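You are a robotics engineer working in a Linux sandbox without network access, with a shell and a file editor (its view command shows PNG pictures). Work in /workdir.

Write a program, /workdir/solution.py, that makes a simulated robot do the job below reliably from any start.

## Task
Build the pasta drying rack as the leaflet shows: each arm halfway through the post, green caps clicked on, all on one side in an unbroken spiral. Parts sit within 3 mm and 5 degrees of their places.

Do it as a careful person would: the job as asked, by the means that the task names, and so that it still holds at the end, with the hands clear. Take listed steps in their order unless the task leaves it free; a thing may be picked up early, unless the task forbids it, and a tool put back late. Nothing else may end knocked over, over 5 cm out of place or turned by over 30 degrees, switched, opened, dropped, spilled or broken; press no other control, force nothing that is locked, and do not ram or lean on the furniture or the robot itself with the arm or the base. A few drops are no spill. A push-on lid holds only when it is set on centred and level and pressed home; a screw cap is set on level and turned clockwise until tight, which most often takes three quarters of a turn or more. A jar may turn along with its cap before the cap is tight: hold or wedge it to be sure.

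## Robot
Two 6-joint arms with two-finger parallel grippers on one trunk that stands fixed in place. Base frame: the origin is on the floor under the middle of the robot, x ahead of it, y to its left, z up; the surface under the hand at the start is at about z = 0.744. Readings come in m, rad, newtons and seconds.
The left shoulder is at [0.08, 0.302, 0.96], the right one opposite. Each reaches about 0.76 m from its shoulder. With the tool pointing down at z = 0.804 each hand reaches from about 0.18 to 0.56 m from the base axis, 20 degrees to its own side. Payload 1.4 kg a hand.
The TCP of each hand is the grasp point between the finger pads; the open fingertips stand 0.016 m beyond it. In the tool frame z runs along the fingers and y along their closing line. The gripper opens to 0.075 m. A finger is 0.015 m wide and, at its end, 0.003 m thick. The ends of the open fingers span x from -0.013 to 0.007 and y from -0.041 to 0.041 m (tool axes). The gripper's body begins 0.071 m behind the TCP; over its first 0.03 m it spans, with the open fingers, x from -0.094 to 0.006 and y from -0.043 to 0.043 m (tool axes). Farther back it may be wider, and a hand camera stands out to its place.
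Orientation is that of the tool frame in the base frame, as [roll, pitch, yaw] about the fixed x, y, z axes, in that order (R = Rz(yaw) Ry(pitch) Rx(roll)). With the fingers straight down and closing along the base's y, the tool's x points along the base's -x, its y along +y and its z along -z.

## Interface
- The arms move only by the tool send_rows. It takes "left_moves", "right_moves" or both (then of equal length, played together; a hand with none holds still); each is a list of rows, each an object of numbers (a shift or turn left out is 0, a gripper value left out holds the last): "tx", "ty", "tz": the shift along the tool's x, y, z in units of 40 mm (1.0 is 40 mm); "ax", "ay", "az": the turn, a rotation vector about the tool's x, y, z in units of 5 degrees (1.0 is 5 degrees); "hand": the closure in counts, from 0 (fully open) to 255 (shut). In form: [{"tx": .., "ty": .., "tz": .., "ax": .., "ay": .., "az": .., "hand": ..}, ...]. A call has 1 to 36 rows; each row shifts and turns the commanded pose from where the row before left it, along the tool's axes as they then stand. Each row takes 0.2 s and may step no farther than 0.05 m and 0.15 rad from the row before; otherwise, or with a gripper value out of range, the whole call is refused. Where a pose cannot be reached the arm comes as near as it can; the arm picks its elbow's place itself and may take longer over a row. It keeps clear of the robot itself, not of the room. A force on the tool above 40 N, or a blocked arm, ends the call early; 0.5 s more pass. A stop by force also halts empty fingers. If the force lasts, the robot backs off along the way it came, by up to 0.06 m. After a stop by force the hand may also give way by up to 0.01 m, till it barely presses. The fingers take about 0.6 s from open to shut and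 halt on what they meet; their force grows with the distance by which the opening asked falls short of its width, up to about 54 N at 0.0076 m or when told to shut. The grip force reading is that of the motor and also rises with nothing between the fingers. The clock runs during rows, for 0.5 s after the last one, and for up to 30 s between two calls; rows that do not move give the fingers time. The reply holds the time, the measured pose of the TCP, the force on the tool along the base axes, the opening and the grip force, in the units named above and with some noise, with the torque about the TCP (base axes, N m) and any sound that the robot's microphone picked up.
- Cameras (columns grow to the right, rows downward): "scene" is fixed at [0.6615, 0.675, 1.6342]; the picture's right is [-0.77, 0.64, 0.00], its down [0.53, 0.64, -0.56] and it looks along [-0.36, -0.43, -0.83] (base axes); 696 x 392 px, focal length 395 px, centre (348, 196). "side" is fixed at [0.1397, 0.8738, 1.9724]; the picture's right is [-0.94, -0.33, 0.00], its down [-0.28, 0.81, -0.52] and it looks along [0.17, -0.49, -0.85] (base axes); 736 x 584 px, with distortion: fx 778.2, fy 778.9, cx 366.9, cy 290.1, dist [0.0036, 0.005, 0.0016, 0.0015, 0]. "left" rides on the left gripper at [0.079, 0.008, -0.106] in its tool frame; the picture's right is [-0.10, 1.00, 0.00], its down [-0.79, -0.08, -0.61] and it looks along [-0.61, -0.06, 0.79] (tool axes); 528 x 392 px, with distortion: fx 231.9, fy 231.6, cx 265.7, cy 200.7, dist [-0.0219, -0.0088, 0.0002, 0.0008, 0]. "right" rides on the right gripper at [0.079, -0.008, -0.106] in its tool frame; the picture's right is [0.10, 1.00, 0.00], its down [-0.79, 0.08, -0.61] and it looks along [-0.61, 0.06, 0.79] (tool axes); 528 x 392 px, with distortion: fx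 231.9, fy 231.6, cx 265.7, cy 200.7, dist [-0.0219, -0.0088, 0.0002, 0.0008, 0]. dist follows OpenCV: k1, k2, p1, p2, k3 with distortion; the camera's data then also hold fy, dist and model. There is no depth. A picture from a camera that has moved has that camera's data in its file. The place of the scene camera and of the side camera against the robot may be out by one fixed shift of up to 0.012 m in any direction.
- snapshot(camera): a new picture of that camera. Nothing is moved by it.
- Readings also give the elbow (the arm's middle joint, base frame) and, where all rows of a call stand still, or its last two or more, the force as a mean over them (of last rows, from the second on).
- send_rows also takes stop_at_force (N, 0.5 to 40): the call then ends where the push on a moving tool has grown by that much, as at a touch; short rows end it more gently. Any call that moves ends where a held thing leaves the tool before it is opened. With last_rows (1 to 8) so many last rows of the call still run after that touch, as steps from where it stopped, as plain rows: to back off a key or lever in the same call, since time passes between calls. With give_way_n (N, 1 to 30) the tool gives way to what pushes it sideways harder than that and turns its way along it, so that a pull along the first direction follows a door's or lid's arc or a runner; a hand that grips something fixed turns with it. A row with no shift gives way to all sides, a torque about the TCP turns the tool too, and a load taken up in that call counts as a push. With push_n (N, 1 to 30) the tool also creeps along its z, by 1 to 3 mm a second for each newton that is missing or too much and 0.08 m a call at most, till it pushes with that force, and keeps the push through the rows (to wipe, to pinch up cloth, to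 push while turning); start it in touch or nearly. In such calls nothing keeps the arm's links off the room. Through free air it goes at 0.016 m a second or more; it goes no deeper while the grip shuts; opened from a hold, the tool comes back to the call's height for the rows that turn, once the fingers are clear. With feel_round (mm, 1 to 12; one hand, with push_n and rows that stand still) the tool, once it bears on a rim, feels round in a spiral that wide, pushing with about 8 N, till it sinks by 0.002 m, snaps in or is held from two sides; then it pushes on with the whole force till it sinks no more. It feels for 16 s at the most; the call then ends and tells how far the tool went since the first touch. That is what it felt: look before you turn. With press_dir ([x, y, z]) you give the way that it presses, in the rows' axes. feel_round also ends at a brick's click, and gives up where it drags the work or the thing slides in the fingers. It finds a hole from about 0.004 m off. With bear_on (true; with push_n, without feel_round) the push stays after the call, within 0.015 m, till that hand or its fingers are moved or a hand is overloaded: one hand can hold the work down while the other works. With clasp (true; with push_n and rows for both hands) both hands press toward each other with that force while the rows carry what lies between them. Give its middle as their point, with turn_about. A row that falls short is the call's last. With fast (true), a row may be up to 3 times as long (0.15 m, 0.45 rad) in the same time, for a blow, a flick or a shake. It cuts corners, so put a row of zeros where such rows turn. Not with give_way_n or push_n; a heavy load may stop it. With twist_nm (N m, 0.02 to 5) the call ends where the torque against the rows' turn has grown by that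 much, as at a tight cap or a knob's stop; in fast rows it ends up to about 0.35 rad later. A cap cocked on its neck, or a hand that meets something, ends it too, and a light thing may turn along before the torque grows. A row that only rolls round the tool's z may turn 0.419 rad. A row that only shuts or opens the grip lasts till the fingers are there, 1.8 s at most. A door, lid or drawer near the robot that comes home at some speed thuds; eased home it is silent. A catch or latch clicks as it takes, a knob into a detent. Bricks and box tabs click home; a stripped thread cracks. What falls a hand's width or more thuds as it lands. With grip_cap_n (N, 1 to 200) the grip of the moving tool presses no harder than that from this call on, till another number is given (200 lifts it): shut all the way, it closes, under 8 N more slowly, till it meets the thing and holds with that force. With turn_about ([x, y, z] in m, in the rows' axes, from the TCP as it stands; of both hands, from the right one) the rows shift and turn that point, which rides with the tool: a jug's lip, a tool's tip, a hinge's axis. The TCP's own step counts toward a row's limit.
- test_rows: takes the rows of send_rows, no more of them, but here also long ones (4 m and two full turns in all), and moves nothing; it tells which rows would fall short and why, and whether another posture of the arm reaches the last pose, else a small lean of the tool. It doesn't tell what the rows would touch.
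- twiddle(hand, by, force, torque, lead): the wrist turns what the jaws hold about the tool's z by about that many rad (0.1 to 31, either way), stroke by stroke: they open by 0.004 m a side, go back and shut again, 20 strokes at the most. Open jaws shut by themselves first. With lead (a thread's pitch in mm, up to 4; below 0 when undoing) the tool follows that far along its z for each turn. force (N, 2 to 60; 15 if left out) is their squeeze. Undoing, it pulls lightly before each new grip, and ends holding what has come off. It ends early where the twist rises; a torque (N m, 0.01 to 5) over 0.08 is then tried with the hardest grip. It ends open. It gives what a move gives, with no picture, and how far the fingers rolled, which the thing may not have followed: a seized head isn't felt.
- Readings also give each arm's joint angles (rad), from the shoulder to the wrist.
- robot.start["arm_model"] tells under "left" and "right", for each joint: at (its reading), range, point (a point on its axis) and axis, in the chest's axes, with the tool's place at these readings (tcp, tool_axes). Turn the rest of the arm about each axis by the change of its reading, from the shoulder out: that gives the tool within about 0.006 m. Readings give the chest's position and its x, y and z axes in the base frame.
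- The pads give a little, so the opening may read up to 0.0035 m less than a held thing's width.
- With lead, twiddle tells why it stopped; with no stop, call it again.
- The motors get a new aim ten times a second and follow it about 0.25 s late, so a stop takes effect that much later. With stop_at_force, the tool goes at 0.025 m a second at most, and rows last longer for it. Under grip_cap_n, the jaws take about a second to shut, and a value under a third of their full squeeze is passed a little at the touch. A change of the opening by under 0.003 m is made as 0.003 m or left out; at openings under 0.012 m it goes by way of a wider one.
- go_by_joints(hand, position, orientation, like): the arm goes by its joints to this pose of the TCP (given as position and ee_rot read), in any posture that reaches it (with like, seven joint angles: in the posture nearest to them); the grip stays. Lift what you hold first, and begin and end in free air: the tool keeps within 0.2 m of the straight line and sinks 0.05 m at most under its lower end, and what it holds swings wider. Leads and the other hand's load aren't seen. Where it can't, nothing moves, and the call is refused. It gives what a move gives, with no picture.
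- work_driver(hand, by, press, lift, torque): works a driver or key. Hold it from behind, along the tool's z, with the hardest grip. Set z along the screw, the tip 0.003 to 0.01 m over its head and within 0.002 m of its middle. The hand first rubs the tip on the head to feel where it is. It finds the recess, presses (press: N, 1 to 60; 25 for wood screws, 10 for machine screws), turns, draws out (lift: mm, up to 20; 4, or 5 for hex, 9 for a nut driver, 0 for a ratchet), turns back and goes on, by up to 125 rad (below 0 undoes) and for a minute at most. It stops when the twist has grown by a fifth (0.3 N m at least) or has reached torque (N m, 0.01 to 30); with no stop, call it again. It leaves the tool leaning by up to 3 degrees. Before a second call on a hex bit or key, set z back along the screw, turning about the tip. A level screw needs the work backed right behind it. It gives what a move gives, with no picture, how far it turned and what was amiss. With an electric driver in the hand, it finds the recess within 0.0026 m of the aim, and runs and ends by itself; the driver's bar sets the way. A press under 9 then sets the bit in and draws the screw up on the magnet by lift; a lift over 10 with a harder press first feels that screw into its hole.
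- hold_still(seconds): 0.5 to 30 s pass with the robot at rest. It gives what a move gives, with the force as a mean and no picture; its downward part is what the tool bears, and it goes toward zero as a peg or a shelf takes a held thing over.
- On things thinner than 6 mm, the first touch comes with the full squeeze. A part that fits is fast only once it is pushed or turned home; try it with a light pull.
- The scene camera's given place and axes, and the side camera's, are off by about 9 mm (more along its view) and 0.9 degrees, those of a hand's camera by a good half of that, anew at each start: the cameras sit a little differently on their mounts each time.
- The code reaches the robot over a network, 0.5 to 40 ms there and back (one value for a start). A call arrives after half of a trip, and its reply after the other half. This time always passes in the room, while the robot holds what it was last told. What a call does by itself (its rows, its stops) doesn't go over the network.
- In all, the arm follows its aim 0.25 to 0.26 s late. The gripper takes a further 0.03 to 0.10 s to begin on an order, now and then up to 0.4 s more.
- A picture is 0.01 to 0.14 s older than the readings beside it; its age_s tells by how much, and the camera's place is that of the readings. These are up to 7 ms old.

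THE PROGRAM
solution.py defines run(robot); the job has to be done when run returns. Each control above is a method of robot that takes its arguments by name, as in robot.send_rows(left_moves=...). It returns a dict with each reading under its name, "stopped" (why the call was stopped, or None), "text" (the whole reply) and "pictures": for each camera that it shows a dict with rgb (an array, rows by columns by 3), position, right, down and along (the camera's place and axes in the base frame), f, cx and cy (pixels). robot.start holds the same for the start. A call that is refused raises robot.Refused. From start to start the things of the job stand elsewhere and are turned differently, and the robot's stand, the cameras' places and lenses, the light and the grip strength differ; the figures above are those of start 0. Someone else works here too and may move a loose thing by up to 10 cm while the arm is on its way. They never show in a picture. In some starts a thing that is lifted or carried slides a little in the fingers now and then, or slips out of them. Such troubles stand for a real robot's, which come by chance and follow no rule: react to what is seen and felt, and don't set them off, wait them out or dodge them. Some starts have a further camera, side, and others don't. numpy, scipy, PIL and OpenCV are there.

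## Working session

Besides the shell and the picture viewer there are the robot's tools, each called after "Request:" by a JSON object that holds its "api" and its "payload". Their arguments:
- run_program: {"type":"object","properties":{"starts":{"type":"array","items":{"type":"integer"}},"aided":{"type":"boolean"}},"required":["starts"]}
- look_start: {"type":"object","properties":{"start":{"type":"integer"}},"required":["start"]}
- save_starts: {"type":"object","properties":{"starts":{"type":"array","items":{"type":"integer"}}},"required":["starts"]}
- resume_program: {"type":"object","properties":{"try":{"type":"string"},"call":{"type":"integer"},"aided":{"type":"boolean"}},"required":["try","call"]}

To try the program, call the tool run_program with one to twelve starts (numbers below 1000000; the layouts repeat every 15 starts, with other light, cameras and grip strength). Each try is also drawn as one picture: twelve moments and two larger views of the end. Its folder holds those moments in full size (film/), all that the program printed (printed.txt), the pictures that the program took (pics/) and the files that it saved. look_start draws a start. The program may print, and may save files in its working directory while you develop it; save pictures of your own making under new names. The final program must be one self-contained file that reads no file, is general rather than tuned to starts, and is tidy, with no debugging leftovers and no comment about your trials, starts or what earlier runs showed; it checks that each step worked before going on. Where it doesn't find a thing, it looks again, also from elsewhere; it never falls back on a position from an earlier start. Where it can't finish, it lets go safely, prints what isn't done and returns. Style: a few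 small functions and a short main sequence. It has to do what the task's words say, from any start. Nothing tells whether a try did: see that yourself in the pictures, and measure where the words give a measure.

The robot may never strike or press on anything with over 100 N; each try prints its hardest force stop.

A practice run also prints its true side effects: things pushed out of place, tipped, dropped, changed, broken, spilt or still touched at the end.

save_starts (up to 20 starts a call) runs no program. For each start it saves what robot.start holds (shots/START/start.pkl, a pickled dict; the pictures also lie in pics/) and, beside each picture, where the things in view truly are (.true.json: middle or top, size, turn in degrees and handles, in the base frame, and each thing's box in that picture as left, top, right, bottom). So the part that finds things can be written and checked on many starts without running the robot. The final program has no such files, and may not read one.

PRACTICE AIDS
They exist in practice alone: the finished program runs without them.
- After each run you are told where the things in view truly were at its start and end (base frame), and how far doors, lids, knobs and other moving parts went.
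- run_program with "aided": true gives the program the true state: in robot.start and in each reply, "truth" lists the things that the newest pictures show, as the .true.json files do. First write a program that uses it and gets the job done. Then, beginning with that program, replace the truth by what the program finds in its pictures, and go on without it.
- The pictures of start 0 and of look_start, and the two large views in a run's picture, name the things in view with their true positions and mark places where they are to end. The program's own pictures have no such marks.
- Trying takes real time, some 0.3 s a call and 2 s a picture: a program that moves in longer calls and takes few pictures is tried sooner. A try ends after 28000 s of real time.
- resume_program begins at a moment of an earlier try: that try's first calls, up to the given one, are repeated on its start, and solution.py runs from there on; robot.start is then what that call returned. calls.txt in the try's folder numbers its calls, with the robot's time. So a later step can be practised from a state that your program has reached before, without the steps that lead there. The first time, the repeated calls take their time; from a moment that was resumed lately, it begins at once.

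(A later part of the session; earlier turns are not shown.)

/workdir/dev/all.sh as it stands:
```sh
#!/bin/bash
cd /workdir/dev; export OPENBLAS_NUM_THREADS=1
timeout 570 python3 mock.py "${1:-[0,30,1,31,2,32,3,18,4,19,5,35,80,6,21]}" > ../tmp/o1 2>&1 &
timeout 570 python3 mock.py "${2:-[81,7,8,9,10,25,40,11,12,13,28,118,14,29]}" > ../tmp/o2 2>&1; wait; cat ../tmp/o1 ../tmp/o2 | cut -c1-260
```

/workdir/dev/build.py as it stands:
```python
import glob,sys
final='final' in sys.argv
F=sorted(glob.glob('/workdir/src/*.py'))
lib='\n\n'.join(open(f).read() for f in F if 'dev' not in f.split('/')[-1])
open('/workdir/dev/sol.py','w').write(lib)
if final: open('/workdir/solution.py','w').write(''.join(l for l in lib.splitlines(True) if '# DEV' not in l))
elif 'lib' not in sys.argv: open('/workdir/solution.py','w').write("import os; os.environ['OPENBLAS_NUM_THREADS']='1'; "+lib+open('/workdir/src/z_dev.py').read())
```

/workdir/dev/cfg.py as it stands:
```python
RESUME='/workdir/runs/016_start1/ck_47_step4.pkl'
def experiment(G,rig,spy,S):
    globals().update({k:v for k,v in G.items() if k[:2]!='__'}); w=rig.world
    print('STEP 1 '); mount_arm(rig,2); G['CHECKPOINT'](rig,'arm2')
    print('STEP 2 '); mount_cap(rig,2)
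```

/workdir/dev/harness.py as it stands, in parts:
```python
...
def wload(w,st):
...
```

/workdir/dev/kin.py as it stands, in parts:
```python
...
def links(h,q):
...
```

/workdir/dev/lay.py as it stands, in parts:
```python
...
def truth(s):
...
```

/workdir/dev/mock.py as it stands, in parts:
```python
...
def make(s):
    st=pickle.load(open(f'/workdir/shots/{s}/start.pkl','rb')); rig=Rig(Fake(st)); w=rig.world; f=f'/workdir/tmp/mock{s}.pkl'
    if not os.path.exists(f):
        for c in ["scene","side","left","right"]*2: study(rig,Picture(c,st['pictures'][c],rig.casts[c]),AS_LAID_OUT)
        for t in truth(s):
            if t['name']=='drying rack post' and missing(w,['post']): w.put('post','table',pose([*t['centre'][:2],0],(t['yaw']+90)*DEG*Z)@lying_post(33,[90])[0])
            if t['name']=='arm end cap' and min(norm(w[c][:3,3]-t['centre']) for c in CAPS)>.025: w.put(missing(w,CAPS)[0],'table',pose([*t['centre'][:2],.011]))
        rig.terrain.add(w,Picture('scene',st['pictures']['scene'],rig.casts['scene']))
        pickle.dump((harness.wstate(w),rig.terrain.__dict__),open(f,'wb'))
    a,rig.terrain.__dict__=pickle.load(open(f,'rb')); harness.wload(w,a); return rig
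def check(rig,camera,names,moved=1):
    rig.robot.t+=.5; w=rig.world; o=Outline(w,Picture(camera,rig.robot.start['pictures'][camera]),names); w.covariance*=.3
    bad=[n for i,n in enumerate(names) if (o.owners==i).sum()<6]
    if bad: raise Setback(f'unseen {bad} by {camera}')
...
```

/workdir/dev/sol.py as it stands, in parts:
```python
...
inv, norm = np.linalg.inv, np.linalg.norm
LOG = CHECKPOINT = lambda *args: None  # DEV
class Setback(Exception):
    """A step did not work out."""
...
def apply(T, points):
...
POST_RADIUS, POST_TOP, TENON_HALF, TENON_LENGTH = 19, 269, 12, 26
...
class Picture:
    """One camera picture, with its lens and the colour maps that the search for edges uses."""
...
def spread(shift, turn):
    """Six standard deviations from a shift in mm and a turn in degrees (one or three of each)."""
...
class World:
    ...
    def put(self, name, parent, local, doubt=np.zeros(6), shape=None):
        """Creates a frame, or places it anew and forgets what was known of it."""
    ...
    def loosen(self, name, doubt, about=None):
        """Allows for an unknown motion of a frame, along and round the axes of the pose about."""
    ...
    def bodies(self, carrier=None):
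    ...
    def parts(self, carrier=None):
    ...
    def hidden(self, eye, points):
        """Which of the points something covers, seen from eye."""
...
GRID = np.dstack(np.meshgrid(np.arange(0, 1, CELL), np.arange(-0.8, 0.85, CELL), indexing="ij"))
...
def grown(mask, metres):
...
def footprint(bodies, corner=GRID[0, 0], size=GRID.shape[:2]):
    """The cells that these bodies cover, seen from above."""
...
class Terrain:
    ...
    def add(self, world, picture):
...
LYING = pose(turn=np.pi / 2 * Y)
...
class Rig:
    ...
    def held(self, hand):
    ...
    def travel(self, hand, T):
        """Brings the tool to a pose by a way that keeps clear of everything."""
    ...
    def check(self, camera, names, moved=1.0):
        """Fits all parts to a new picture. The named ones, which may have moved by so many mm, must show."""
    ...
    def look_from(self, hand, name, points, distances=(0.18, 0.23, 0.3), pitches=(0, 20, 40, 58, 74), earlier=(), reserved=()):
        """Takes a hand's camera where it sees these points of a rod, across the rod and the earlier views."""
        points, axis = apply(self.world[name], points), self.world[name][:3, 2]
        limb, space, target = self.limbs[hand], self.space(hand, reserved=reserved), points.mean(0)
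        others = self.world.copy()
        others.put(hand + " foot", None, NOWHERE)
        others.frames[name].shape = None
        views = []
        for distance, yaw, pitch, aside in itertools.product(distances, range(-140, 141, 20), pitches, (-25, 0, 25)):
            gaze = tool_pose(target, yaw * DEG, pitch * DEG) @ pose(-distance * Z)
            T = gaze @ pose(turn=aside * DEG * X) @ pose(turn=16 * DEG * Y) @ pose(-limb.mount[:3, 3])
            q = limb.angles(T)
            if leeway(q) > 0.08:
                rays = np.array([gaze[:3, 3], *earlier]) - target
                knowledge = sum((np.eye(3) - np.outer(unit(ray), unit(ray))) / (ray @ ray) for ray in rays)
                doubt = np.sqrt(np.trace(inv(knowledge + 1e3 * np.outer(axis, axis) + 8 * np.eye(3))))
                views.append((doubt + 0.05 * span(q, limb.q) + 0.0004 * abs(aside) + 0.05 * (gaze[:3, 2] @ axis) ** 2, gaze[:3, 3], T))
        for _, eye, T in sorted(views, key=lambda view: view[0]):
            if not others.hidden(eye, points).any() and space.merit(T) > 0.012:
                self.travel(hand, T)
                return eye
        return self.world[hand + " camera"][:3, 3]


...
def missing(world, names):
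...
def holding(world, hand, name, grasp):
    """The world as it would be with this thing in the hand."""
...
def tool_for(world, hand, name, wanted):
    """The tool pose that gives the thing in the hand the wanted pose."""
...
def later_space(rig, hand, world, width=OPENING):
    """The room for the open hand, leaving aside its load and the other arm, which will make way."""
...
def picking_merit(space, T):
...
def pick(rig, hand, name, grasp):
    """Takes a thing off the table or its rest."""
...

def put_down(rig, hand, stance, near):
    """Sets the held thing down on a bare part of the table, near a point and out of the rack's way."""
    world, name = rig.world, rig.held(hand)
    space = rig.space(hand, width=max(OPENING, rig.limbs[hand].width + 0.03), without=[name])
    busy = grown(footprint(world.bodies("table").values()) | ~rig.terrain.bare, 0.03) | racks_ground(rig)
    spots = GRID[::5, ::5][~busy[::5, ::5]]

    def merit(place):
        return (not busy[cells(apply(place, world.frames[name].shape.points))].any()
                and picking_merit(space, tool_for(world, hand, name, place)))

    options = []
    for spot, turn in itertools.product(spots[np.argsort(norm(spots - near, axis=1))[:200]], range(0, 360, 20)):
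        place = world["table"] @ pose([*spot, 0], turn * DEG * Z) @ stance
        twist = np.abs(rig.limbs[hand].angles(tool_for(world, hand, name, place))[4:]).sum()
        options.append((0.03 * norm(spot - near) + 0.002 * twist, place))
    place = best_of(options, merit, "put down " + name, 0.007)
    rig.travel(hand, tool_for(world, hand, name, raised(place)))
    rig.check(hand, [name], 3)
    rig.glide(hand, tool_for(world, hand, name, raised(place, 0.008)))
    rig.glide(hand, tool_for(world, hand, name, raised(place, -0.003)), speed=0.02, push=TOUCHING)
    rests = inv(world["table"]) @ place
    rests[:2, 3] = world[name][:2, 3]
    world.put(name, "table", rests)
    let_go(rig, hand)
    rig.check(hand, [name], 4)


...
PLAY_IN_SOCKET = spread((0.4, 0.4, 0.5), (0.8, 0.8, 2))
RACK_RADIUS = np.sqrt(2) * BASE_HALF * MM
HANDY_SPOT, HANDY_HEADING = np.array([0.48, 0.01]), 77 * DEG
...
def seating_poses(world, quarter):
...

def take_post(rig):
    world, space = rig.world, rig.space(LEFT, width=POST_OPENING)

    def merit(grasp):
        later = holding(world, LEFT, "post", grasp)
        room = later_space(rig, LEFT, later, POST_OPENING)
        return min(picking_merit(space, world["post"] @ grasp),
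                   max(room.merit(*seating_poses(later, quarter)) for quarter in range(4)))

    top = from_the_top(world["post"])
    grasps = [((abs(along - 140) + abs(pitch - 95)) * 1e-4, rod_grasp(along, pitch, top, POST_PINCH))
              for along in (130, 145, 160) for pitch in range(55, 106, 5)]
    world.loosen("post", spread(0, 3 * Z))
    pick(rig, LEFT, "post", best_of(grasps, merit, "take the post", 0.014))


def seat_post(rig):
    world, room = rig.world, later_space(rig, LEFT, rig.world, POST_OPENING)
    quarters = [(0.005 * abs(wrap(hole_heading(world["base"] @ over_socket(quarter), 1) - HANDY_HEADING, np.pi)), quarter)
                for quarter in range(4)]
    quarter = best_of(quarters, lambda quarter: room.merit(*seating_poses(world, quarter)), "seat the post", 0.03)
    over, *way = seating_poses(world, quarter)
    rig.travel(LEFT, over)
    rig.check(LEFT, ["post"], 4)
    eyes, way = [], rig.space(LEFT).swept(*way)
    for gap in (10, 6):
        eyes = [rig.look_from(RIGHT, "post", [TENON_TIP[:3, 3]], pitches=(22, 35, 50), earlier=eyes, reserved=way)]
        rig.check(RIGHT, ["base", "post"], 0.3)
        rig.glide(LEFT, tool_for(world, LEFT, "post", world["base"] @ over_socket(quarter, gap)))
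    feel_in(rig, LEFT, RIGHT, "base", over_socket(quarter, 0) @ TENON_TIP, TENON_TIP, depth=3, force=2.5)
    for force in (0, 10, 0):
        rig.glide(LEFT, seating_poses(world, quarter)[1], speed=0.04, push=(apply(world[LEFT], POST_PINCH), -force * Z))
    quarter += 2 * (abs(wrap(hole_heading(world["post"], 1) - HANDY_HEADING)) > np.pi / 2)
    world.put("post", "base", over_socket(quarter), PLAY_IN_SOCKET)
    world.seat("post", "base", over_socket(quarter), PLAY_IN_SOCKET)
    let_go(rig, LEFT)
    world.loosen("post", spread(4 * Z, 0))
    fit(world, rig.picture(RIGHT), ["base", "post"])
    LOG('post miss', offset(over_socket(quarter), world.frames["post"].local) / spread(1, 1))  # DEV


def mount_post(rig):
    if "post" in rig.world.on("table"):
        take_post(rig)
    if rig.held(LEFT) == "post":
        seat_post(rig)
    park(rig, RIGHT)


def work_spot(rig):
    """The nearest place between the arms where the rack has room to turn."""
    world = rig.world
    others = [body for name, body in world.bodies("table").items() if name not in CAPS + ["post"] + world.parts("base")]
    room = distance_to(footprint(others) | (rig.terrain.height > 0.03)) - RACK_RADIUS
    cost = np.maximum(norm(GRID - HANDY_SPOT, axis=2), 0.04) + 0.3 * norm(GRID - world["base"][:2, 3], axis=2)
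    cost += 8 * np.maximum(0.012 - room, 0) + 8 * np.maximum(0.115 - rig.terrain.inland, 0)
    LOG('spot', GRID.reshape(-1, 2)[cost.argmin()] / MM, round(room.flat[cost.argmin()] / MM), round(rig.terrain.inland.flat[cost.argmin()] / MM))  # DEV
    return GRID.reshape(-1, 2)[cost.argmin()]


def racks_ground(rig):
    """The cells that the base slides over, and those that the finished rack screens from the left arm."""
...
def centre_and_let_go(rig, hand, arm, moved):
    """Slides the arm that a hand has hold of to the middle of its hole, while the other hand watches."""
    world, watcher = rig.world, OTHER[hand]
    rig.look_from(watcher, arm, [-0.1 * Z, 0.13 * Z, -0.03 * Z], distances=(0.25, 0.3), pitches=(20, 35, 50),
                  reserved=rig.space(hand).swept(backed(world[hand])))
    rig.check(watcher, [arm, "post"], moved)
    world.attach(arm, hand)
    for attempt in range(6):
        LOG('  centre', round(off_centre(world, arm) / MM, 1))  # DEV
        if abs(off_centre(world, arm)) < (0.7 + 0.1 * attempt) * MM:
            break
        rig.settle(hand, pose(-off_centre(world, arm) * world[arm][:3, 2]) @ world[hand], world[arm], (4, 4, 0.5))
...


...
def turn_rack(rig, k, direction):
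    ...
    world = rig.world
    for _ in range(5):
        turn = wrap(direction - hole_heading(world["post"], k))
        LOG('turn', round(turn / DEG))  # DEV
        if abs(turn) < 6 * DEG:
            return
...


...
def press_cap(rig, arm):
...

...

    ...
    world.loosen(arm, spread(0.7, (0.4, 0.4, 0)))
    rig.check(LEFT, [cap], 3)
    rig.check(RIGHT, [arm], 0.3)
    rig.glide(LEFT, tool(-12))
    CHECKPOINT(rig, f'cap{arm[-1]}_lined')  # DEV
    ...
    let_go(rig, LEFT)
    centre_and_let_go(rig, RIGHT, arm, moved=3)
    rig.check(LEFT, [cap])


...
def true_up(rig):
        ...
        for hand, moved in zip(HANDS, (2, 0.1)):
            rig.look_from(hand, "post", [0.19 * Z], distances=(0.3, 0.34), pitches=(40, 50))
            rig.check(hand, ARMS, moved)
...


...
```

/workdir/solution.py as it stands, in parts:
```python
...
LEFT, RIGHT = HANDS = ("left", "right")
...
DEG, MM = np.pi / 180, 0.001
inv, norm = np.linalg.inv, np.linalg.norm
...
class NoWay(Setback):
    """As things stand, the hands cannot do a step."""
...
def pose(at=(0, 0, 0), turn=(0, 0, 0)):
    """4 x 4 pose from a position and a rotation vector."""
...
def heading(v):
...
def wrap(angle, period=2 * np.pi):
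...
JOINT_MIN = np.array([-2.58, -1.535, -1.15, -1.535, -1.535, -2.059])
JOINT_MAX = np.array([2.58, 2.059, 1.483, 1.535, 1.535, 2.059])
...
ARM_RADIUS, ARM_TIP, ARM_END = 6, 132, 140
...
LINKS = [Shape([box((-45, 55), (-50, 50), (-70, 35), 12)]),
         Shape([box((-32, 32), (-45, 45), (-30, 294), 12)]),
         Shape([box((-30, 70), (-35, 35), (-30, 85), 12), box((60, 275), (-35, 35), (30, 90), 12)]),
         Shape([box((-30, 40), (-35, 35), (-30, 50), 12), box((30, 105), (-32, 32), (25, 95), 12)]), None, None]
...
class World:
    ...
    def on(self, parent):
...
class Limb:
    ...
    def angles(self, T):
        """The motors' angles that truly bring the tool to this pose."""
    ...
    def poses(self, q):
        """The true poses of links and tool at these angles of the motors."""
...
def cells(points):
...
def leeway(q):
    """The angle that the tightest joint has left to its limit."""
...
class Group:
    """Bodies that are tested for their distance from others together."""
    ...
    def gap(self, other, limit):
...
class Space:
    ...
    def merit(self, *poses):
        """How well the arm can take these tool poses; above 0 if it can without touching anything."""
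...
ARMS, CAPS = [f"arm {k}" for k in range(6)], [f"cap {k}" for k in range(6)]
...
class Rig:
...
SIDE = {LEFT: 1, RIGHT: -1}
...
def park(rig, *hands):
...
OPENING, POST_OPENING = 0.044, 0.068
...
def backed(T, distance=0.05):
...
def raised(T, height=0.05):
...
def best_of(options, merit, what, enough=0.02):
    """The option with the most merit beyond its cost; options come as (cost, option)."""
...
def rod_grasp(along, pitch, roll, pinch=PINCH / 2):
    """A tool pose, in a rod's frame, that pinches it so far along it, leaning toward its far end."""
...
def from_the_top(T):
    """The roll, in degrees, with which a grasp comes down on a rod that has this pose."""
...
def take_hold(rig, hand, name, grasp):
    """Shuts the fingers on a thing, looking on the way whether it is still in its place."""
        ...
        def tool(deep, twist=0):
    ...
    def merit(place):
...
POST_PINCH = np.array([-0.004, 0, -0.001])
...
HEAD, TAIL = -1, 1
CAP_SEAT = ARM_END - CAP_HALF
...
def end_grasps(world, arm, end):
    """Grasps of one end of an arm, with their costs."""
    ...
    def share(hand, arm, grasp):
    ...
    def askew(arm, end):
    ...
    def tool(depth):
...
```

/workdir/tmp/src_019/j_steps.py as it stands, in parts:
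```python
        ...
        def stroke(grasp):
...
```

```bash
cd /workdir && cat > dev/e <<'E'
#!/bin/bash
# edit script from stdin (kept in tmp/edit.py), then build
[ "$1" = again ] || { echo "import sys; sys.path.insert(0,'/workdir/dev')"; echo "from ed import *"; cat; } > /workdir/tmp/edit.py
rm -rf /workdir/tmp/src_bak; cp -r /workdir/src /workdir/tmp/src_bak
python3 /workdir/tmp/edit.py 2>&1 | tail -4 | cut -c1-300; [ ${PIPESTATUS[0]} = 0 ] || { cp /workdir/tmp/src_bak/* /workdir/src/; exit 1; }
python3 /workdir/dev/build.py && python3 -m py_compile /workdir/solution.py
E
chmod +x dev/e; dev/e <<'E' && cd dev && python3 t17.py | sed 's/np.float64//g' | tail -3
sub('c',"""    _, sizes, modes = np.linalg.svd(motion @ root / np.sqrt(len(rows)), full_matrices=False)
""","""    values, modes = np.linalg.eigh((motion @ root).T @ (motion @ root) / len(rows))
""")
sub('c',"basis, sizes = root @ modes[sizes > 0.2].T, sizes[sizes > 0.2]","basis, sizes = root @ modes[:, values > 0.04], np.sqrt(values[values > 0.04])")
sub('c',"    if reach < 0.7:\n","    if reach < 0.7 or values.max() <= 0.04:\n")
sub('j',"for along in (130, 145, 160) for","for along in (100, 115, 130, 145, 160) for")
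cut('k',"def end_grasps","def off_centre",'''def end_grasps(world, arm, end):
    """Grasps of one end of an arm, with their costs."""
    flip = pose(turn=np.pi * X * (end == TAIL))
    along = CAP_SEAT if end == HEAD or world.on(arm) else ARM_TIP - 12
    top = from_the_top(world[arm] @ flip)
    return [((abs(roll) + 2 * abs(pitch - 55)) * 3e-5, flip @ rod_grasp(-along, pitch, top + roll))
            for pitch in range(25, 101, 15) for roll in range(-105, 106, 15)]


def holding_merit(space, T):
    return space.merit(T, backed(T))


def hold_end(rig, hand, arm, end, grasp=None):
    world, space = rig.world, rig.space(hand, width=OPENING)
    if grasp is None:
        grasp = best_of(end_grasps(world, arm, end), lambda grasp: holding_merit(space, world[arm] @ grasp),
                        "hold " + arm, 0.011)
    name = world.on(arm)[0] if end == TAIL and world.on(arm) else arm
    take_hold(rig, hand, name, inv(world[name]) @ world[arm] @ grasp)


''')
cut('k',"    def askew(","def swing",'''    def start(arm, end):
        return np.sign(turn) * wrap(heading(end * world[arm][:3, 2]) - np.pi / 2)

    strokes, ideal = [], -min(abs(turn) / 2, 40 * DEG)
    for arm, end in sorted(itertools.product(world.on("post"), (HEAD, TAIL)), key=lambda lever: abs(start(*lever) - ideal))[:3]:
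        most = min(1, (65 * DEG - start(arm, end)) / abs(turn))
        with contextlib.suppress(NoWay):
            grasps = {hand: best_of(end_grasps(world, arm, end * SIDE[hand]), functools.partial(share, hand, arm),
                                    "turn the rack", most) for hand in HANDS}
            strokes.append((turn * min(most, *(share(hand, arm, grasps[hand]) for hand in HANDS)), arm, end, grasps))
            if strokes[-1][0] == turn:
                break
    if not strokes:
        raise NoWay("no way to turn the rack")
    return max(strokes, key=lambda stroke: abs(stroke[0]))


''')
sub('k',"The arm, and each hand's grasp of it, by which the rack can be turned farthest; and how far that is.","The most of a turn that can be done at once: its angle, the arm, the left hand's end and both grasps.")
sub('k',"arm, grasps, stroke = plan_stroke","stroke, arm, end, grasps = plan_stroke")
sub('k',"take_hold(rig, hand, arm, grasps[hand])","hold_end(rig, hand, arm, end * SIDE[hand], grasps[hand])")
E
cat > /workdir/dev/t17.py <<'E'
from mock import *
np.set_printoptions(precision=3,suppress=True,linewidth=200)
def why(sp,T):
    l=sp.limb; q=l.angles(T)
    if leeway(q)<0.03: return f'J{np.argmin(np.minimum(q-JOINT_MIN,JOINT_MAX-q))}'
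    *links,tool=l.poses(q); hand=[(s,tool@A) for s,A in sp.riders]; links=list(zip(LINKS,links)); arm=Group(hand+links[2:4]); P=np.vstack(arm.points)
    v=dict(g=(P[:,2]-sp.ground[cells(P)]).min(),t=arm.gap(sp.things,.04),r=arm.gap(sp.robot,.055)-.015,s=Group(hand).gap(Group(links[:2]),.055)-.015); k=min(v,key=v.get); return f'{k}{v[k]/MM:.0f}'
if __name__=='__main__':
  for s in (5,18,80):
    rig=make(s); w=rig.world; park(rig,*HANDS)
    if s==5: sp=rig.space(LEFT,width=POST_OPENING); print([why(sp,raised(w['post']@rod_grasp(a,95,-90,POST_PINCH),.008)) for a in(100,115,130,145,160)],[w[c][:2,3] for c in CAPS])
    else:
        sp=rig.space(RIGHT,width=OPENING)
        for a in ARMS[::5]: print(s,w[a][:3,3],w[a][:3,2],[why(sp,raised(w[a]@rod_grasp(-129,p,from_the_top(w[a])),.008)) for p in(40,55,70,85,100)])
E
cd /workdir/dev; python3 t17.py
```

```text
   105 -67 [-47, 40, -210, -218] [(-64.0), (42.0), (44.0), (-27.0)]
18 missing [] [0.388 0.298 0.774] [ 0.968 -0.25   0.   ] [0.591 0.037 0.777] [ 0.505 -0.291  0.741] -90.0
80 missing [] [0.38  0.184 0.78 ] [ 0.998 -0.059  0.   ] [ 0.617 -0.05   0.783] [ 0.589 -0.404  0.747] -90.0
['g8', 'g6', 'g1', 'g1', 'g1'] [array([0.52 , 0.434]), array([0.586, 0.351]), array([0.732, 0.286]), array([0.692, 0.385]), array([0.774, 0.211]), array([0.459, 0.344])]
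18 [ 0.497 -0.404  0.761] [-0.998  0.07   0.   ] ['J5', 'J5', 'J5', 'J5', 'J5']
18 [ 0.513 -0.178  0.761] [-0.997  0.073  0.   ] ['J5', 'J5', 'J5', 'J5', 'J5']
80 [ 0.578 -0.517  0.767] [-0.995  0.096  0.   ] ['J5', 'J5', 'J5', 'J5', 'J5']
80 [ 0.6   -0.292  0.766] [-0.995  0.097 -0.   ] ['J5', 'J5', 'J5', 'J5', 'J5']Traceback (most recent call last):
  File "/workdir/dev/t17.py", line 14, in <module>
    np.linalg.svd=s2; make(40)
                      ~~~~^^^^
  File "/workdir/dev/mock.py", line 30, in make
    if t['name']=='arm end cap' and min(norm(w[c][:3,3]-t['centre']) for c in CAPS)>.025: w.put(missing(w,CAPS)[0],'table',pose([*t['centre'][:2],.011]))
                                                                                                ~~~~~~~~~~~~~~~^^^
IndexError: list index out of range
```

```bash
cd /workdir && dev/e <<'E' && rm tmp/mock{5,18,80}.pkl && dev/all.sh | sed 's/mount_//g;s/ low \[\]//;s/ n [0-9]* / /'
sub('/workdir/dev/mock.py',"""            if t['name']=='arm end cap' and min(norm(w[c][:3,3]-t['centre']) for c in CAPS)>.025: w.put(missing(w,CAPS)[0],'table',pose([*t['centre'][:2],.011]))
""","""        for c,t in zip(CAPS,[t for t in truth(s) if t['name']=='arm end cap']): w.put(c,'table',pose([*t['centre'][:2],.011]))
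""")
sub('/workdir/dev/mock.py',"harness.wload(w,a); return rig","""harness.wload(w,a)
    if w['arm 0'][0,2]<0: w.put('arm rest','table',w.frames['arm rest'].local@pose(turn=np.pi*Z)); print('flipped',end=' ')
    rig.terrain.bare|=grown(footprint(w.bodies('table').values()),.045); rig.terrain.add(w,Picture('scene',st['pictures']['scene'],rig.casts['scene']))
    return rig""")
E
```

```text
0 OK t 823 cpu 39 [440 125  13 240] [-41, 40, -130, -46, -9, 40] moved 1
30 OK t 825 cpu 37 [440   5  14 245] [-40, 40, -130, -84, -8, 40] moved 1
1 step 7 unseen ['arm 0'] by left @cap>facing>turn_rack>centre_and_let_go>check t 289 cpu 14 [485 -44  14 255] [47] moved 0
31 step 7 unseen ['arm 0'] by left @cap>facing>turn_rack>centre_and_let_go>check t 319 cpu 13 [520  10  21 200] [47] moved 1
2 step 11 unseen ['arm 4'] by left @cap>facing>turn_rack>centre_and_let_go>check t 817 cpu 34 [515  30  15 195] [-59, 40, -130, -93, -8, 40] moved 3
32 OK t 858 cpu 38 [470  -9  17 242] [31, 40, -130, -83, -8, 40] moved 3
3 step 4 unseen ['arm 2'] by left @arms>arm>thread_arm>check t 146 cpu 13 [480   0  39 285] [] moved 0
flipped 18 step 8 unseen ['arm 0'] by left @arms>arm>facing>turn_rack>centre_and_let_go>check t 379 cpu 21 [520  15  39 225] [39, -120] moved 0
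4 step 11 no way to take a cap @cap>facing>plan_cap t 872 cpu 38 [495  70   4 220] [-61, 40, -130, -93, -9, 40, 10, 13] moved 2
19 step 12 unseen ['arm 5'] by left @true_up>check t 881 cpu 38 [450  75   4 230] [-61, 40, 8, -130, -102, -9, 40] moved 2
5 step 8 unseen ['arm 1'] by left @arms>arm>facing>turn_rack>centre_and_let_go>check t 419 cpu 26 [520  10  44 256] [47, 9, -120] moved 0
35 step 11 unseen ['arm 4'] by left @cap>facing>turn_rack>centre_and_let_go>check t 719 cpu 31 [505  40  44 285] [47, -120, -37, -7, 40] moved 0
flipped 80 step 10 no way to take a cap @cap>facing>plan_cap t 723 cpu 37 [515  -9  19 200] [47, 9, -120, -83, -8, 23] moved 0
6 OK t 890 cpu 42 [475  50  34 240] [-66, 40, 8, -130, -92, -9, 40] moved 2
21 step 7 unseen ['arm 1'] by left @cap>facing>turn_rack>centre_and_let_go>check t 356 cpu 15 [520  15  14 210] [24, 40] moved 1
81 step 2 no way to take the post @post>take_post t 25 cpu 2 [515  30  38 138] [] moved 1
7 step 11 unseen ['arm 4'] by left @cap>facing>turn_rack>centre_and_let_go>check t 784 cpu 33 [490 -34  14 180] [-50, 40, -130, -74, -8, 40] moved 1
8 OK t 849 cpu 36 [515  30  37 305] [23, 40, -130, -84, -8, 40] moved 2
9 step 11 unseen ['arm 4'] by left @cap>facing>turn_rack>centre_and_let_go>check t 811 cpu 33 [520   5  34 255] [23, 40, -130, -83, -8, 40] moved 3
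10 step 12 unseen ['arm 5'] by left @true_up>check t 860 cpu 39 [495 -14  15 274] [-57, 40, -131, -84, -8, 40] moved 3
25 step 7 unseen ['arm 1'] by left @cap>facing>turn_rack>centre_and_let_go>check t 423 cpu 20 [515  -9  41 195] [33, 40] moved 4 low [('take the post', 6), ('seat the post', 6)]
40 step 7 unseen ['arm 1'] by left @cap>facing>turn_rack>centre_and_let_go>check t 398 cpu 25 [515  -9  18 235] [33, 40] moved 3
11 step 8 unseen ['arm 1'] by left @arms>arm>facing>turn_rack>centre_and_let_go>check t 472 cpu 32 [485 -64  12 245] [37, 39, -130] moved 2
12 step 2 no way to take the post @post>take_post t 47 cpu 10 [490 -29  12 149] [] moved 2
13 OK t 787 cpu 39 [455 180  12 200] [-21, 41, -130, -46, 40] moved 1
28 step 2 no way to take the post @post>take_post t 4 cpu 7 [470  40  21 214] [] moved 0
118 step 7 unseen ['arm 1'] by left @cap>facing>turn_rack>centre_and_let_go>check t 353 cpu 22 [455 -19  14 232] [-22, 40] moved 1
14 step 8 unseen ['arm 1'] by left @arms>arm>facing>turn_rack>centre_and_let_go>check t 476 cpu 29 [520  10  21 227] [-54, 40, -130] moved 2
29 step 11 unseen ['arm 4'] by left @cap>facing>turn_rack>centre_and_let_go>check t 762 cpu 42 [510  10  14 270] [-54, 40, -130, -83, -8, 40] moved 0
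```

```bash
cd /workdir/dev && cat > t18.py <<'E'
from t17 import *
for s in (81,12,28):
    rig=make(s); w=rig.world; park(rig,*HANDS); sp=rig.space(LEFT,width=POST_OPENING); print(s,w['post'][:3,3],w['post'][:3,2],w['base'][:3,3])
    for a,r in ((70,0),(100,0),(130,0),(160,0),(190,0),(115,-20),(115,20)):
        o=[]
        for p in (55,65,75,80,85,90,100):
            g=rod_grasp(a,p,from_the_top(w['post'])+r,POST_PINCH); l=holding(w,LEFT,'post',g); R=later_space(rig,LEFT,l,POST_OPENING)
            q=max(range(4),key=lambda q:R.merit(*seating_poses(l,q))); T=min(seating_poses(l,q),key=R.merit); A=w['post']@g
            o.append(why(sp,min((raised(A,.008),backed(A),raised(A)),key=sp.merit))+'/'+why(R,T))
        print('  ',a,r,' '.join(f'{x:9s}' for x in o))
E
python3 t18.py
```

```text
81 [0.454 0.248 0.77 ] [0.994 0.109 0.   ] [0.617 0.101 0.773]
   70 0 t15/J3    t15/J3    t15/J3    t15/J3    t15/J3    t15/g-6   J2/g17   
   100 0 t15/J3    t15/J3    t15/J3    t15/J3    t15/J3    J2/t5     J2/t23   
   130 0 t15/J3    t15/J3    t15/J3    t15/J3    J2/g39    J2/t23    J2/t40   
   160 0 t15/J3    t15/J3    J2/J3     J2/J3     J2/t40    J2/t40    J2/t40   
   190 0 t15/J3    t15/J3    J2/J3     J2/J3     J2/t40    J2/t40    J2/t40   
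   115 -20 t8/J3     t9/J3     t11/J3    t11/J3    t12/J3    J2/t9     J2/t28   
   115 20 t10/J3    t10/J3    t10/J3    t10/J3    J2/t-1    J2/t10    J2/t30   
12 [0.457 0.172 0.771] [ 0.955 -0.298  0.   ] [ 0.63  -0.087  0.774]
   70 0 t15/J3    t15/J3    t15/J3    t15/g-32  t15/g-19  J2/g-4    J2/t4    
   100 0 t15/J3    t15/J3    t15/t-18  t15/t-14  J2/t-5    J2/t4     J2/t22   
   130 0 t15/J3    t15/J3    t18/t-8   J2/t1     J2/t11    J2/t22    J2/t40   
   160 0 t15/J3    t15/J3    J2/t26    J2/t21    J2/t34    J2/t40    J2/t40   
   190 0 t15/J3    J2/J3     J2/t39    J2/t40    J2/t40    J2/t40    J2/t40   
   115 -20 t8/J3     t9/J3     t11/t-17  J2/t-12   J2/t-3    J2/t7     J2/t28   
   115 20 t10/J2    t10/J3    t10/t-17  J2/t-9    J2/t0     J2/t10    J2/t30   
28 [0.505 0.259 0.781] [ 0.774 -0.633  0.   ] [0.47  0.041 0.784]
   70 0 t15/J3    t15/J3    t15/J3    t15/J3    J2/J3     J2/t-5    J2/t9    
   100 0 t10/J3    t10/J3    t9/J3     J2/J3     J2/J3     J2/t2     J2/t21   
   130 0 t12/J3    t13/J3    J2/J3     J2/J3     J2/J3     J2/t23    J2/t40   
   160 0 t12/J3    J2/J3     J2/J3     J2/J3     J2/r21    J2/t40    J2/t40   
   190 0 t11/J3    J2/J3     J2/J3     J2/J3     J2/r29    J2/t40    J2/t40   
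   115 -20 t8/J3     J2/J3     J2/J3     J2/J3     J2/J3     J2/J3     J3/t30   
   115 20 t3/J3     t3/J3     t4/J3     t4/J3     J2/J3     J2/t8     J2/t30   
```

```bash
cd /workdir && dev/e <<'E' && dev/all.sh | sed 's/mount_//g;s/ low \[\]//;s/ n [0-9]* / /'
sub('k',"[-0.1 * Z, 0.13 * Z, -0.03 * Z]","[-0.09 * Z, 0.1 * Z]")
sub('m',"[0.19 * Z]","[0.26 * Z]")
sub('k',"(65 * DEG - start","(75 * DEG - start")
sub('k',"""    for _ in range(5):
        turn = wrap(direction""","""    for tolerance in (4, 10, 10, 12, 12):
        turn = wrap(direction""")
sub('k',"if abs(turn) < 6 * DEG:","if abs(turn) < tolerance * DEG:")
cut('i',"def put_down","    rig.travel(hand, tool_for(world, hand, name, raised(place)))",'''def lying(world, name, height):
    """The stance of a rod that is laid level with its middle at a height in mm, and the same side up as now."""
    stance = LYING @ pose(turn=-from_the_top(world[name]) * DEG * Z)
    return pose(height * MM * Z) @ stance @ pose(-world.frames[name].shape.centre)


def put_down(rig, hand, stance, near, next_grasp=None):
    """Sets the held thing down on a bare part of the table, near a point and out of the rack's way."""
    world, limb, name = rig.world, rig.limbs[hand], rig.held(hand)
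    space = rig.space(hand, width=max(OPENING, limb.width + 0.03), without=[name])
    busy = grown(footprint(world.bodies("table").values()) | ~rig.terrain.bare, 0.025) | racks_ground(rig)
    spots = GRID[::4, ::4][~busy[::4, ::4]]
    grasps = [inv(world[name]) @ world[hand]] + [next_grasp] * (next_grasp is not None)

    def merit(place):
        return min(picking_merit(space, place @ grasp) for grasp in grasps)

    options = []
    for spot, turn in itertools.product(spots[np.argsort(norm(spots - near, axis=1))[:300]], range(0, 360, 15)):
        place = world["table"] @ pose([*spot, 0], turn * DEG * Z) @ stance
        if not busy[cells(apply(place, world.frames[name].shape.points))].any():
            options.append((0.03 * norm(spot - near) + 0.002 * np.abs(limb.angles(place @ grasps[0])[4:]).sum(), place))
    place = best_of(options, merit, "put down " + name, 0.007)
''')
cut('j',"    top = from_the_top(world[\"post\"])","def seat_post",'''    top = from_the_top(world["post"])
    grasps = [((abs(along - 140) + abs(pitch - 95)) * 1e-4, rod_grasp(along, pitch, top, POST_PINCH))
              for along in (100, 115, 130, 145, 160) for pitch in range(45, 121, 5)]
    world.loosen("post", spread(0, 3 * Z))
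    with contextlib.suppress(NoWay):
        return pick(rig, LEFT, "post", best_of(grasps, lambda grasp: merit(grasp) - 0.004, "take the post", 0.01))
    pick(rig, LEFT, "post", best_of(grasps, lambda grasp: picking_merit(space, world["post"] @ grasp), "move the post", 0.014))
    put_down(rig, LEFT, lying(world, "post", POST_RADIUS), POST_PLACE, rod_grasp(140, 105, top, POST_PINCH))


''')
sub('j',"def take_post(rig):\n",'def take_post(rig):\n    """Takes the post with a grasp that can seat it; if there is none, lays it down where there will be one."""\n')
sub('j',"RACK_RADIUS =","POST_PLACE = np.array([0.4, 0.38])\nRACK_RADIUS =")
cut('j',"def mount_post","def work_spot",'''def mount_post(rig):
    for _ in range(4):
        if "post" in rig.world.on("table"):
            take_post(rig)
    if rig.held(LEFT) == "post":
        seat_post(rig)
    if "post" not in rig.world.on("base"):
        raise Setback("the post is not in the base")
    park(rig, RIGHT)


''')
E
```

```text
0 step 6 unseen ['cap 1'] by left @cap>press_cap>check t 339 cpu 20 [440 125  13 240] [-41] moved 1
30 step 5 unseen ['cap 0'] by left @cap>press_cap>check t 293 cpu 18 [440   5  14 245] [-40] moved 1
1 step 6 unseen ['cap 1'] by left @cap>press_cap>check t 263 cpu 14 [485 -44  14 255] [] moved 0
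31 step 6 unseen ['cap 1'] by left @cap>press_cap>check t 292 cpu 13 [520  10  21 200] [] moved 1
2 step 5 unseen ['cap 0'] by left @cap>press_cap>check t 334 cpu 18 [515  30  15 195] [-59] moved 3
32 step 5 unseen ['cap 0'] by left @cap>press_cap>check t 326 cpu 21 [470  -9  17 242] [31] moved 3
3 step 4 unseen ['arm 2'] by left @arms>arm>thread_arm>check t 146 cpu 12 [480   0  39 285] [] moved 0
flipped 18 step 6 unseen ['cap 2'] by left @cap>press_cap>check t 311 cpu 12 [520  15  39 225] [39] moved 0
4 step 9 unseen ['cap 5'] by left @cap>press_cap>check t 734 cpu 33 [495  70   4 220] [-61, 40, -130, -93, -9, -9] moved 2
19 OK t 839 cpu 37 [450  75   4 230] [-61, 40, 8, -122, -37, 40] moved 2
5 step 11 no way to take a cap @cap>facing>plan_cap t 783 cpu 29 [520  10  44 256] [47, 9, 19, -130, -84, 40, 13] moved 0
35 step 6 unseen ['cap 2'] by left @cap>press_cap>check t 322 cpu 15 [505  40  44 285] [47] moved 0
flipped 80 step 9 unseen ['cap 2'] by left @cap>press_cap>check t 658 cpu 27 [515  -9  19 200] [47, 9, 19, -130, -84] moved 0
6 step 5 unseen ['cap 0'] by left @cap>press_cap>check t 319 cpu 17 [475  50  34 240] [-66] moved 2
21 step 11 no way to take a cap @cap>facing>plan_cap t 803 cpu 32 [520  15  14 210] [24, 40, -130, -83, 40, 13] moved 1
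81 step 2 no way to put down post @post>take_post>put_down t 36 cpu 4 [515  30  38 138] [] moved 1
7 step 5 unseen ['cap 1'] by left @cap>press_cap>check t 298 cpu 16 [490 -34  14 180] [-50] moved 1
8 step 5 unseen ['cap 0'] by left @cap>press_cap>check t 312 cpu 16 [515  30  37 305] [23] moved 2
9 OK t 854 cpu 37 [520   5  34 255] [23, 40, -130, -83, 40] moved 3
10 step 5 unseen ['cap 0'] by left @cap>press_cap>check t 332 cpu 21 [495 -14  15 274] [-57] moved 3
25 step 2 no way to put down post @post>take_post>put_down t 99 cpu 10 [515  -9  41 195] [] moved 4
40 step 5 unseen ['cap 1'] by left @cap>press_cap>check t 328 cpu 18 [515  -9  18 235] [33] moved 3
11 step 6 unseen ['cap 1'] by left @cap>press_cap>check t 362 cpu 20 [485 -64  12 245] [37] moved 2
12 step 2 no way to put down post @post>take_post>put_down t 59 cpu 7 [490 -29  12 149] [] moved 2
13 OK t 817 cpu 35 [455 180  12 200] [-21, 41, -130, -46, 40] moved 1
28 step 2 no way to put down post @post>take_post>put_down t 15 cpu 2 [470  40  21 214] [] moved 0
118 OK t 812 cpu 32 [455 -19  14 232] [-22, 40, -130, -84, 40] moved 1
14 OK t 844 cpu 35 [520  10  21 227] [-54, 40, -130, -84, 40] moved 2
29 step 5 unseen ['cap 1'] by left @cap>press_cap>check t 261 cpu 11 [510  10  14 270] [-54] moved 0
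```

```bash
cd /workdir && dev/e <<'E' && dev/all.sh "[0,30,1,2,3,4,21]" "[81,25,12,28,7,10,29]" | sed 's/mount_//g;s/ low \[\]//;s/ n [0-9]* / /'
sub('g',"        others.frames[name].shape = None\n","        for part in others.parts(name):\n            others.frames[part].shape = None\n")
cut('g',"        for _, eye, T in sorted(views","        return self.world[hand + \" camera\"]",'''        for _, T in sorted(views, key=lambda view: view[0]):
            others.put(hand, None, T)
            camera = others[hand + " camera"]
            x, y, z = apply(inv(camera), points).T
            framed = (np.abs(x) < 0.95 * z) & (np.abs(y) < 0.72 * z)
            if framed.all() and not others.hidden(camera[:3, 3], points).any() and space.merit(T) > 0.012:
                self.travel(hand, T)
                break
        else: LOG('  best', 'NO VIEW ' + name, (0, 0))  # DEV
''')
sub('g',"** 2, gaze[:3, 3], T))","** 2, T))")
sub('k',"[-0.09 * Z, 0.1 * Z]","[-0.07 * Z, 0.135 * Z]")
sub('l',"    centre_and_let_go(rig, RIGHT, arm, moved=3)\n    rig.check(LEFT, [cap])\n","    rig.check(LEFT, [cap], 3)\n    centre_and_let_go(rig, RIGHT, arm, moved=2)\n")
sub('i',"0.025) | racks_ground(rig)","0.025) | (racks_ground(rig) & (name in CAPS))")
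sub('i',"near a point and out of the rack's way.","near a point; caps go out of the rack's way.")
E
```

```text
0 OK t 851 cpu 41 [440 125  13 240] [-41, 40, -130, -46, -9, -9, 40] moved 1 low [('NO VIEW post', 0), ('NO VIEW post', 0)]
30 OK t 812 cpu 37 [440   5  14 245] [-40, 40, -130, -84, 40] moved 1 low [('NO VIEW post', 0), ('NO VIEW post', 0)]
1 OK t 750 cpu 33 [485 -44  14 255] [47, -130, -74, 40] moved 0 low [('NO VIEW post', 0), ('NO VIEW post', 0)]
2 OK t 857 cpu 36 [515  30  15 195] [-59, 40, -130, -93, 40] moved 3 low [('NO VIEW post', 0), ('NO VIEW post', 0)]
3 step 4 unseen ['arm 2'] by left @arms>arm>thread_arm>check t 146 cpu 12 [480   0  39 285] [] moved 0 low [('NO VIEW arm 2', 0)]
4 step 11 no way to take a cap @cap>facing>plan_cap t 858 cpu 35 [495  70   4 220] [-61, 40, -130, -93, -9, -9, 40, 8, 21] moved 2
21 step 11 no way to take a cap @cap>facing>plan_cap t 802 cpu 31 [520  15  14 210] [24, 40, -130, -84, 40, 13] moved 1
81 OK t 900 cpu 37 [515  30  38 138] [-66, 40, -130, -83, -9, -9, 40] moved 3 low [('take the post', 6), ('move cap 4', 5), ('NO VIEW post', 0), ('NO VIEW post', 0)]
25 step 11 unseen ['cap 4'] by left @cap>pick>take_hold>check t 852 cpu 38 [515  -9  41 195] [33, 40, -130, -83, 40] moved 5 low [('take the post', 6)]
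12 OK t 872 cpu 37 [490 -29  12 149] [-36, 40, -130, -74, 40] moved 3 low [('take the post', 6), ('NO VIEW post', 0), ('NO VIEW post', 0)]
28 step 2 no way to put down post @post>take_post>put_down t 15 cpu 2 [470  40  21 214] [] moved 0
7 OK t 825 cpu 34 [490 -34  14 180] [-50, 40, -130, -74, 40] moved 1 low [('NO VIEW post', 0), ('NO VIEW post', 0)]
10 OK t 856 cpu 38 [495 -14  15 274] [-57, 40, -130, -83, 40] moved 3 low [('NO VIEW post', 0), ('NO VIEW post', 0)]
29 OK t 803 cpu 32 [510  10  14 270] [-54, 40, -130, -83, 40] moved 0 low [('NO VIEW post', 0), ('NO VIEW post', 0)]
```

```bash
cd /workdir && echo "" > dev/cfg.py && dev/e <<'E'
sub('m',"distances=(0.3, 0.34), pitches=(40, 50)","distances=(0.24, 0.3), pitches=(18, 30, 42)")
E
```

```text
(no output)
```

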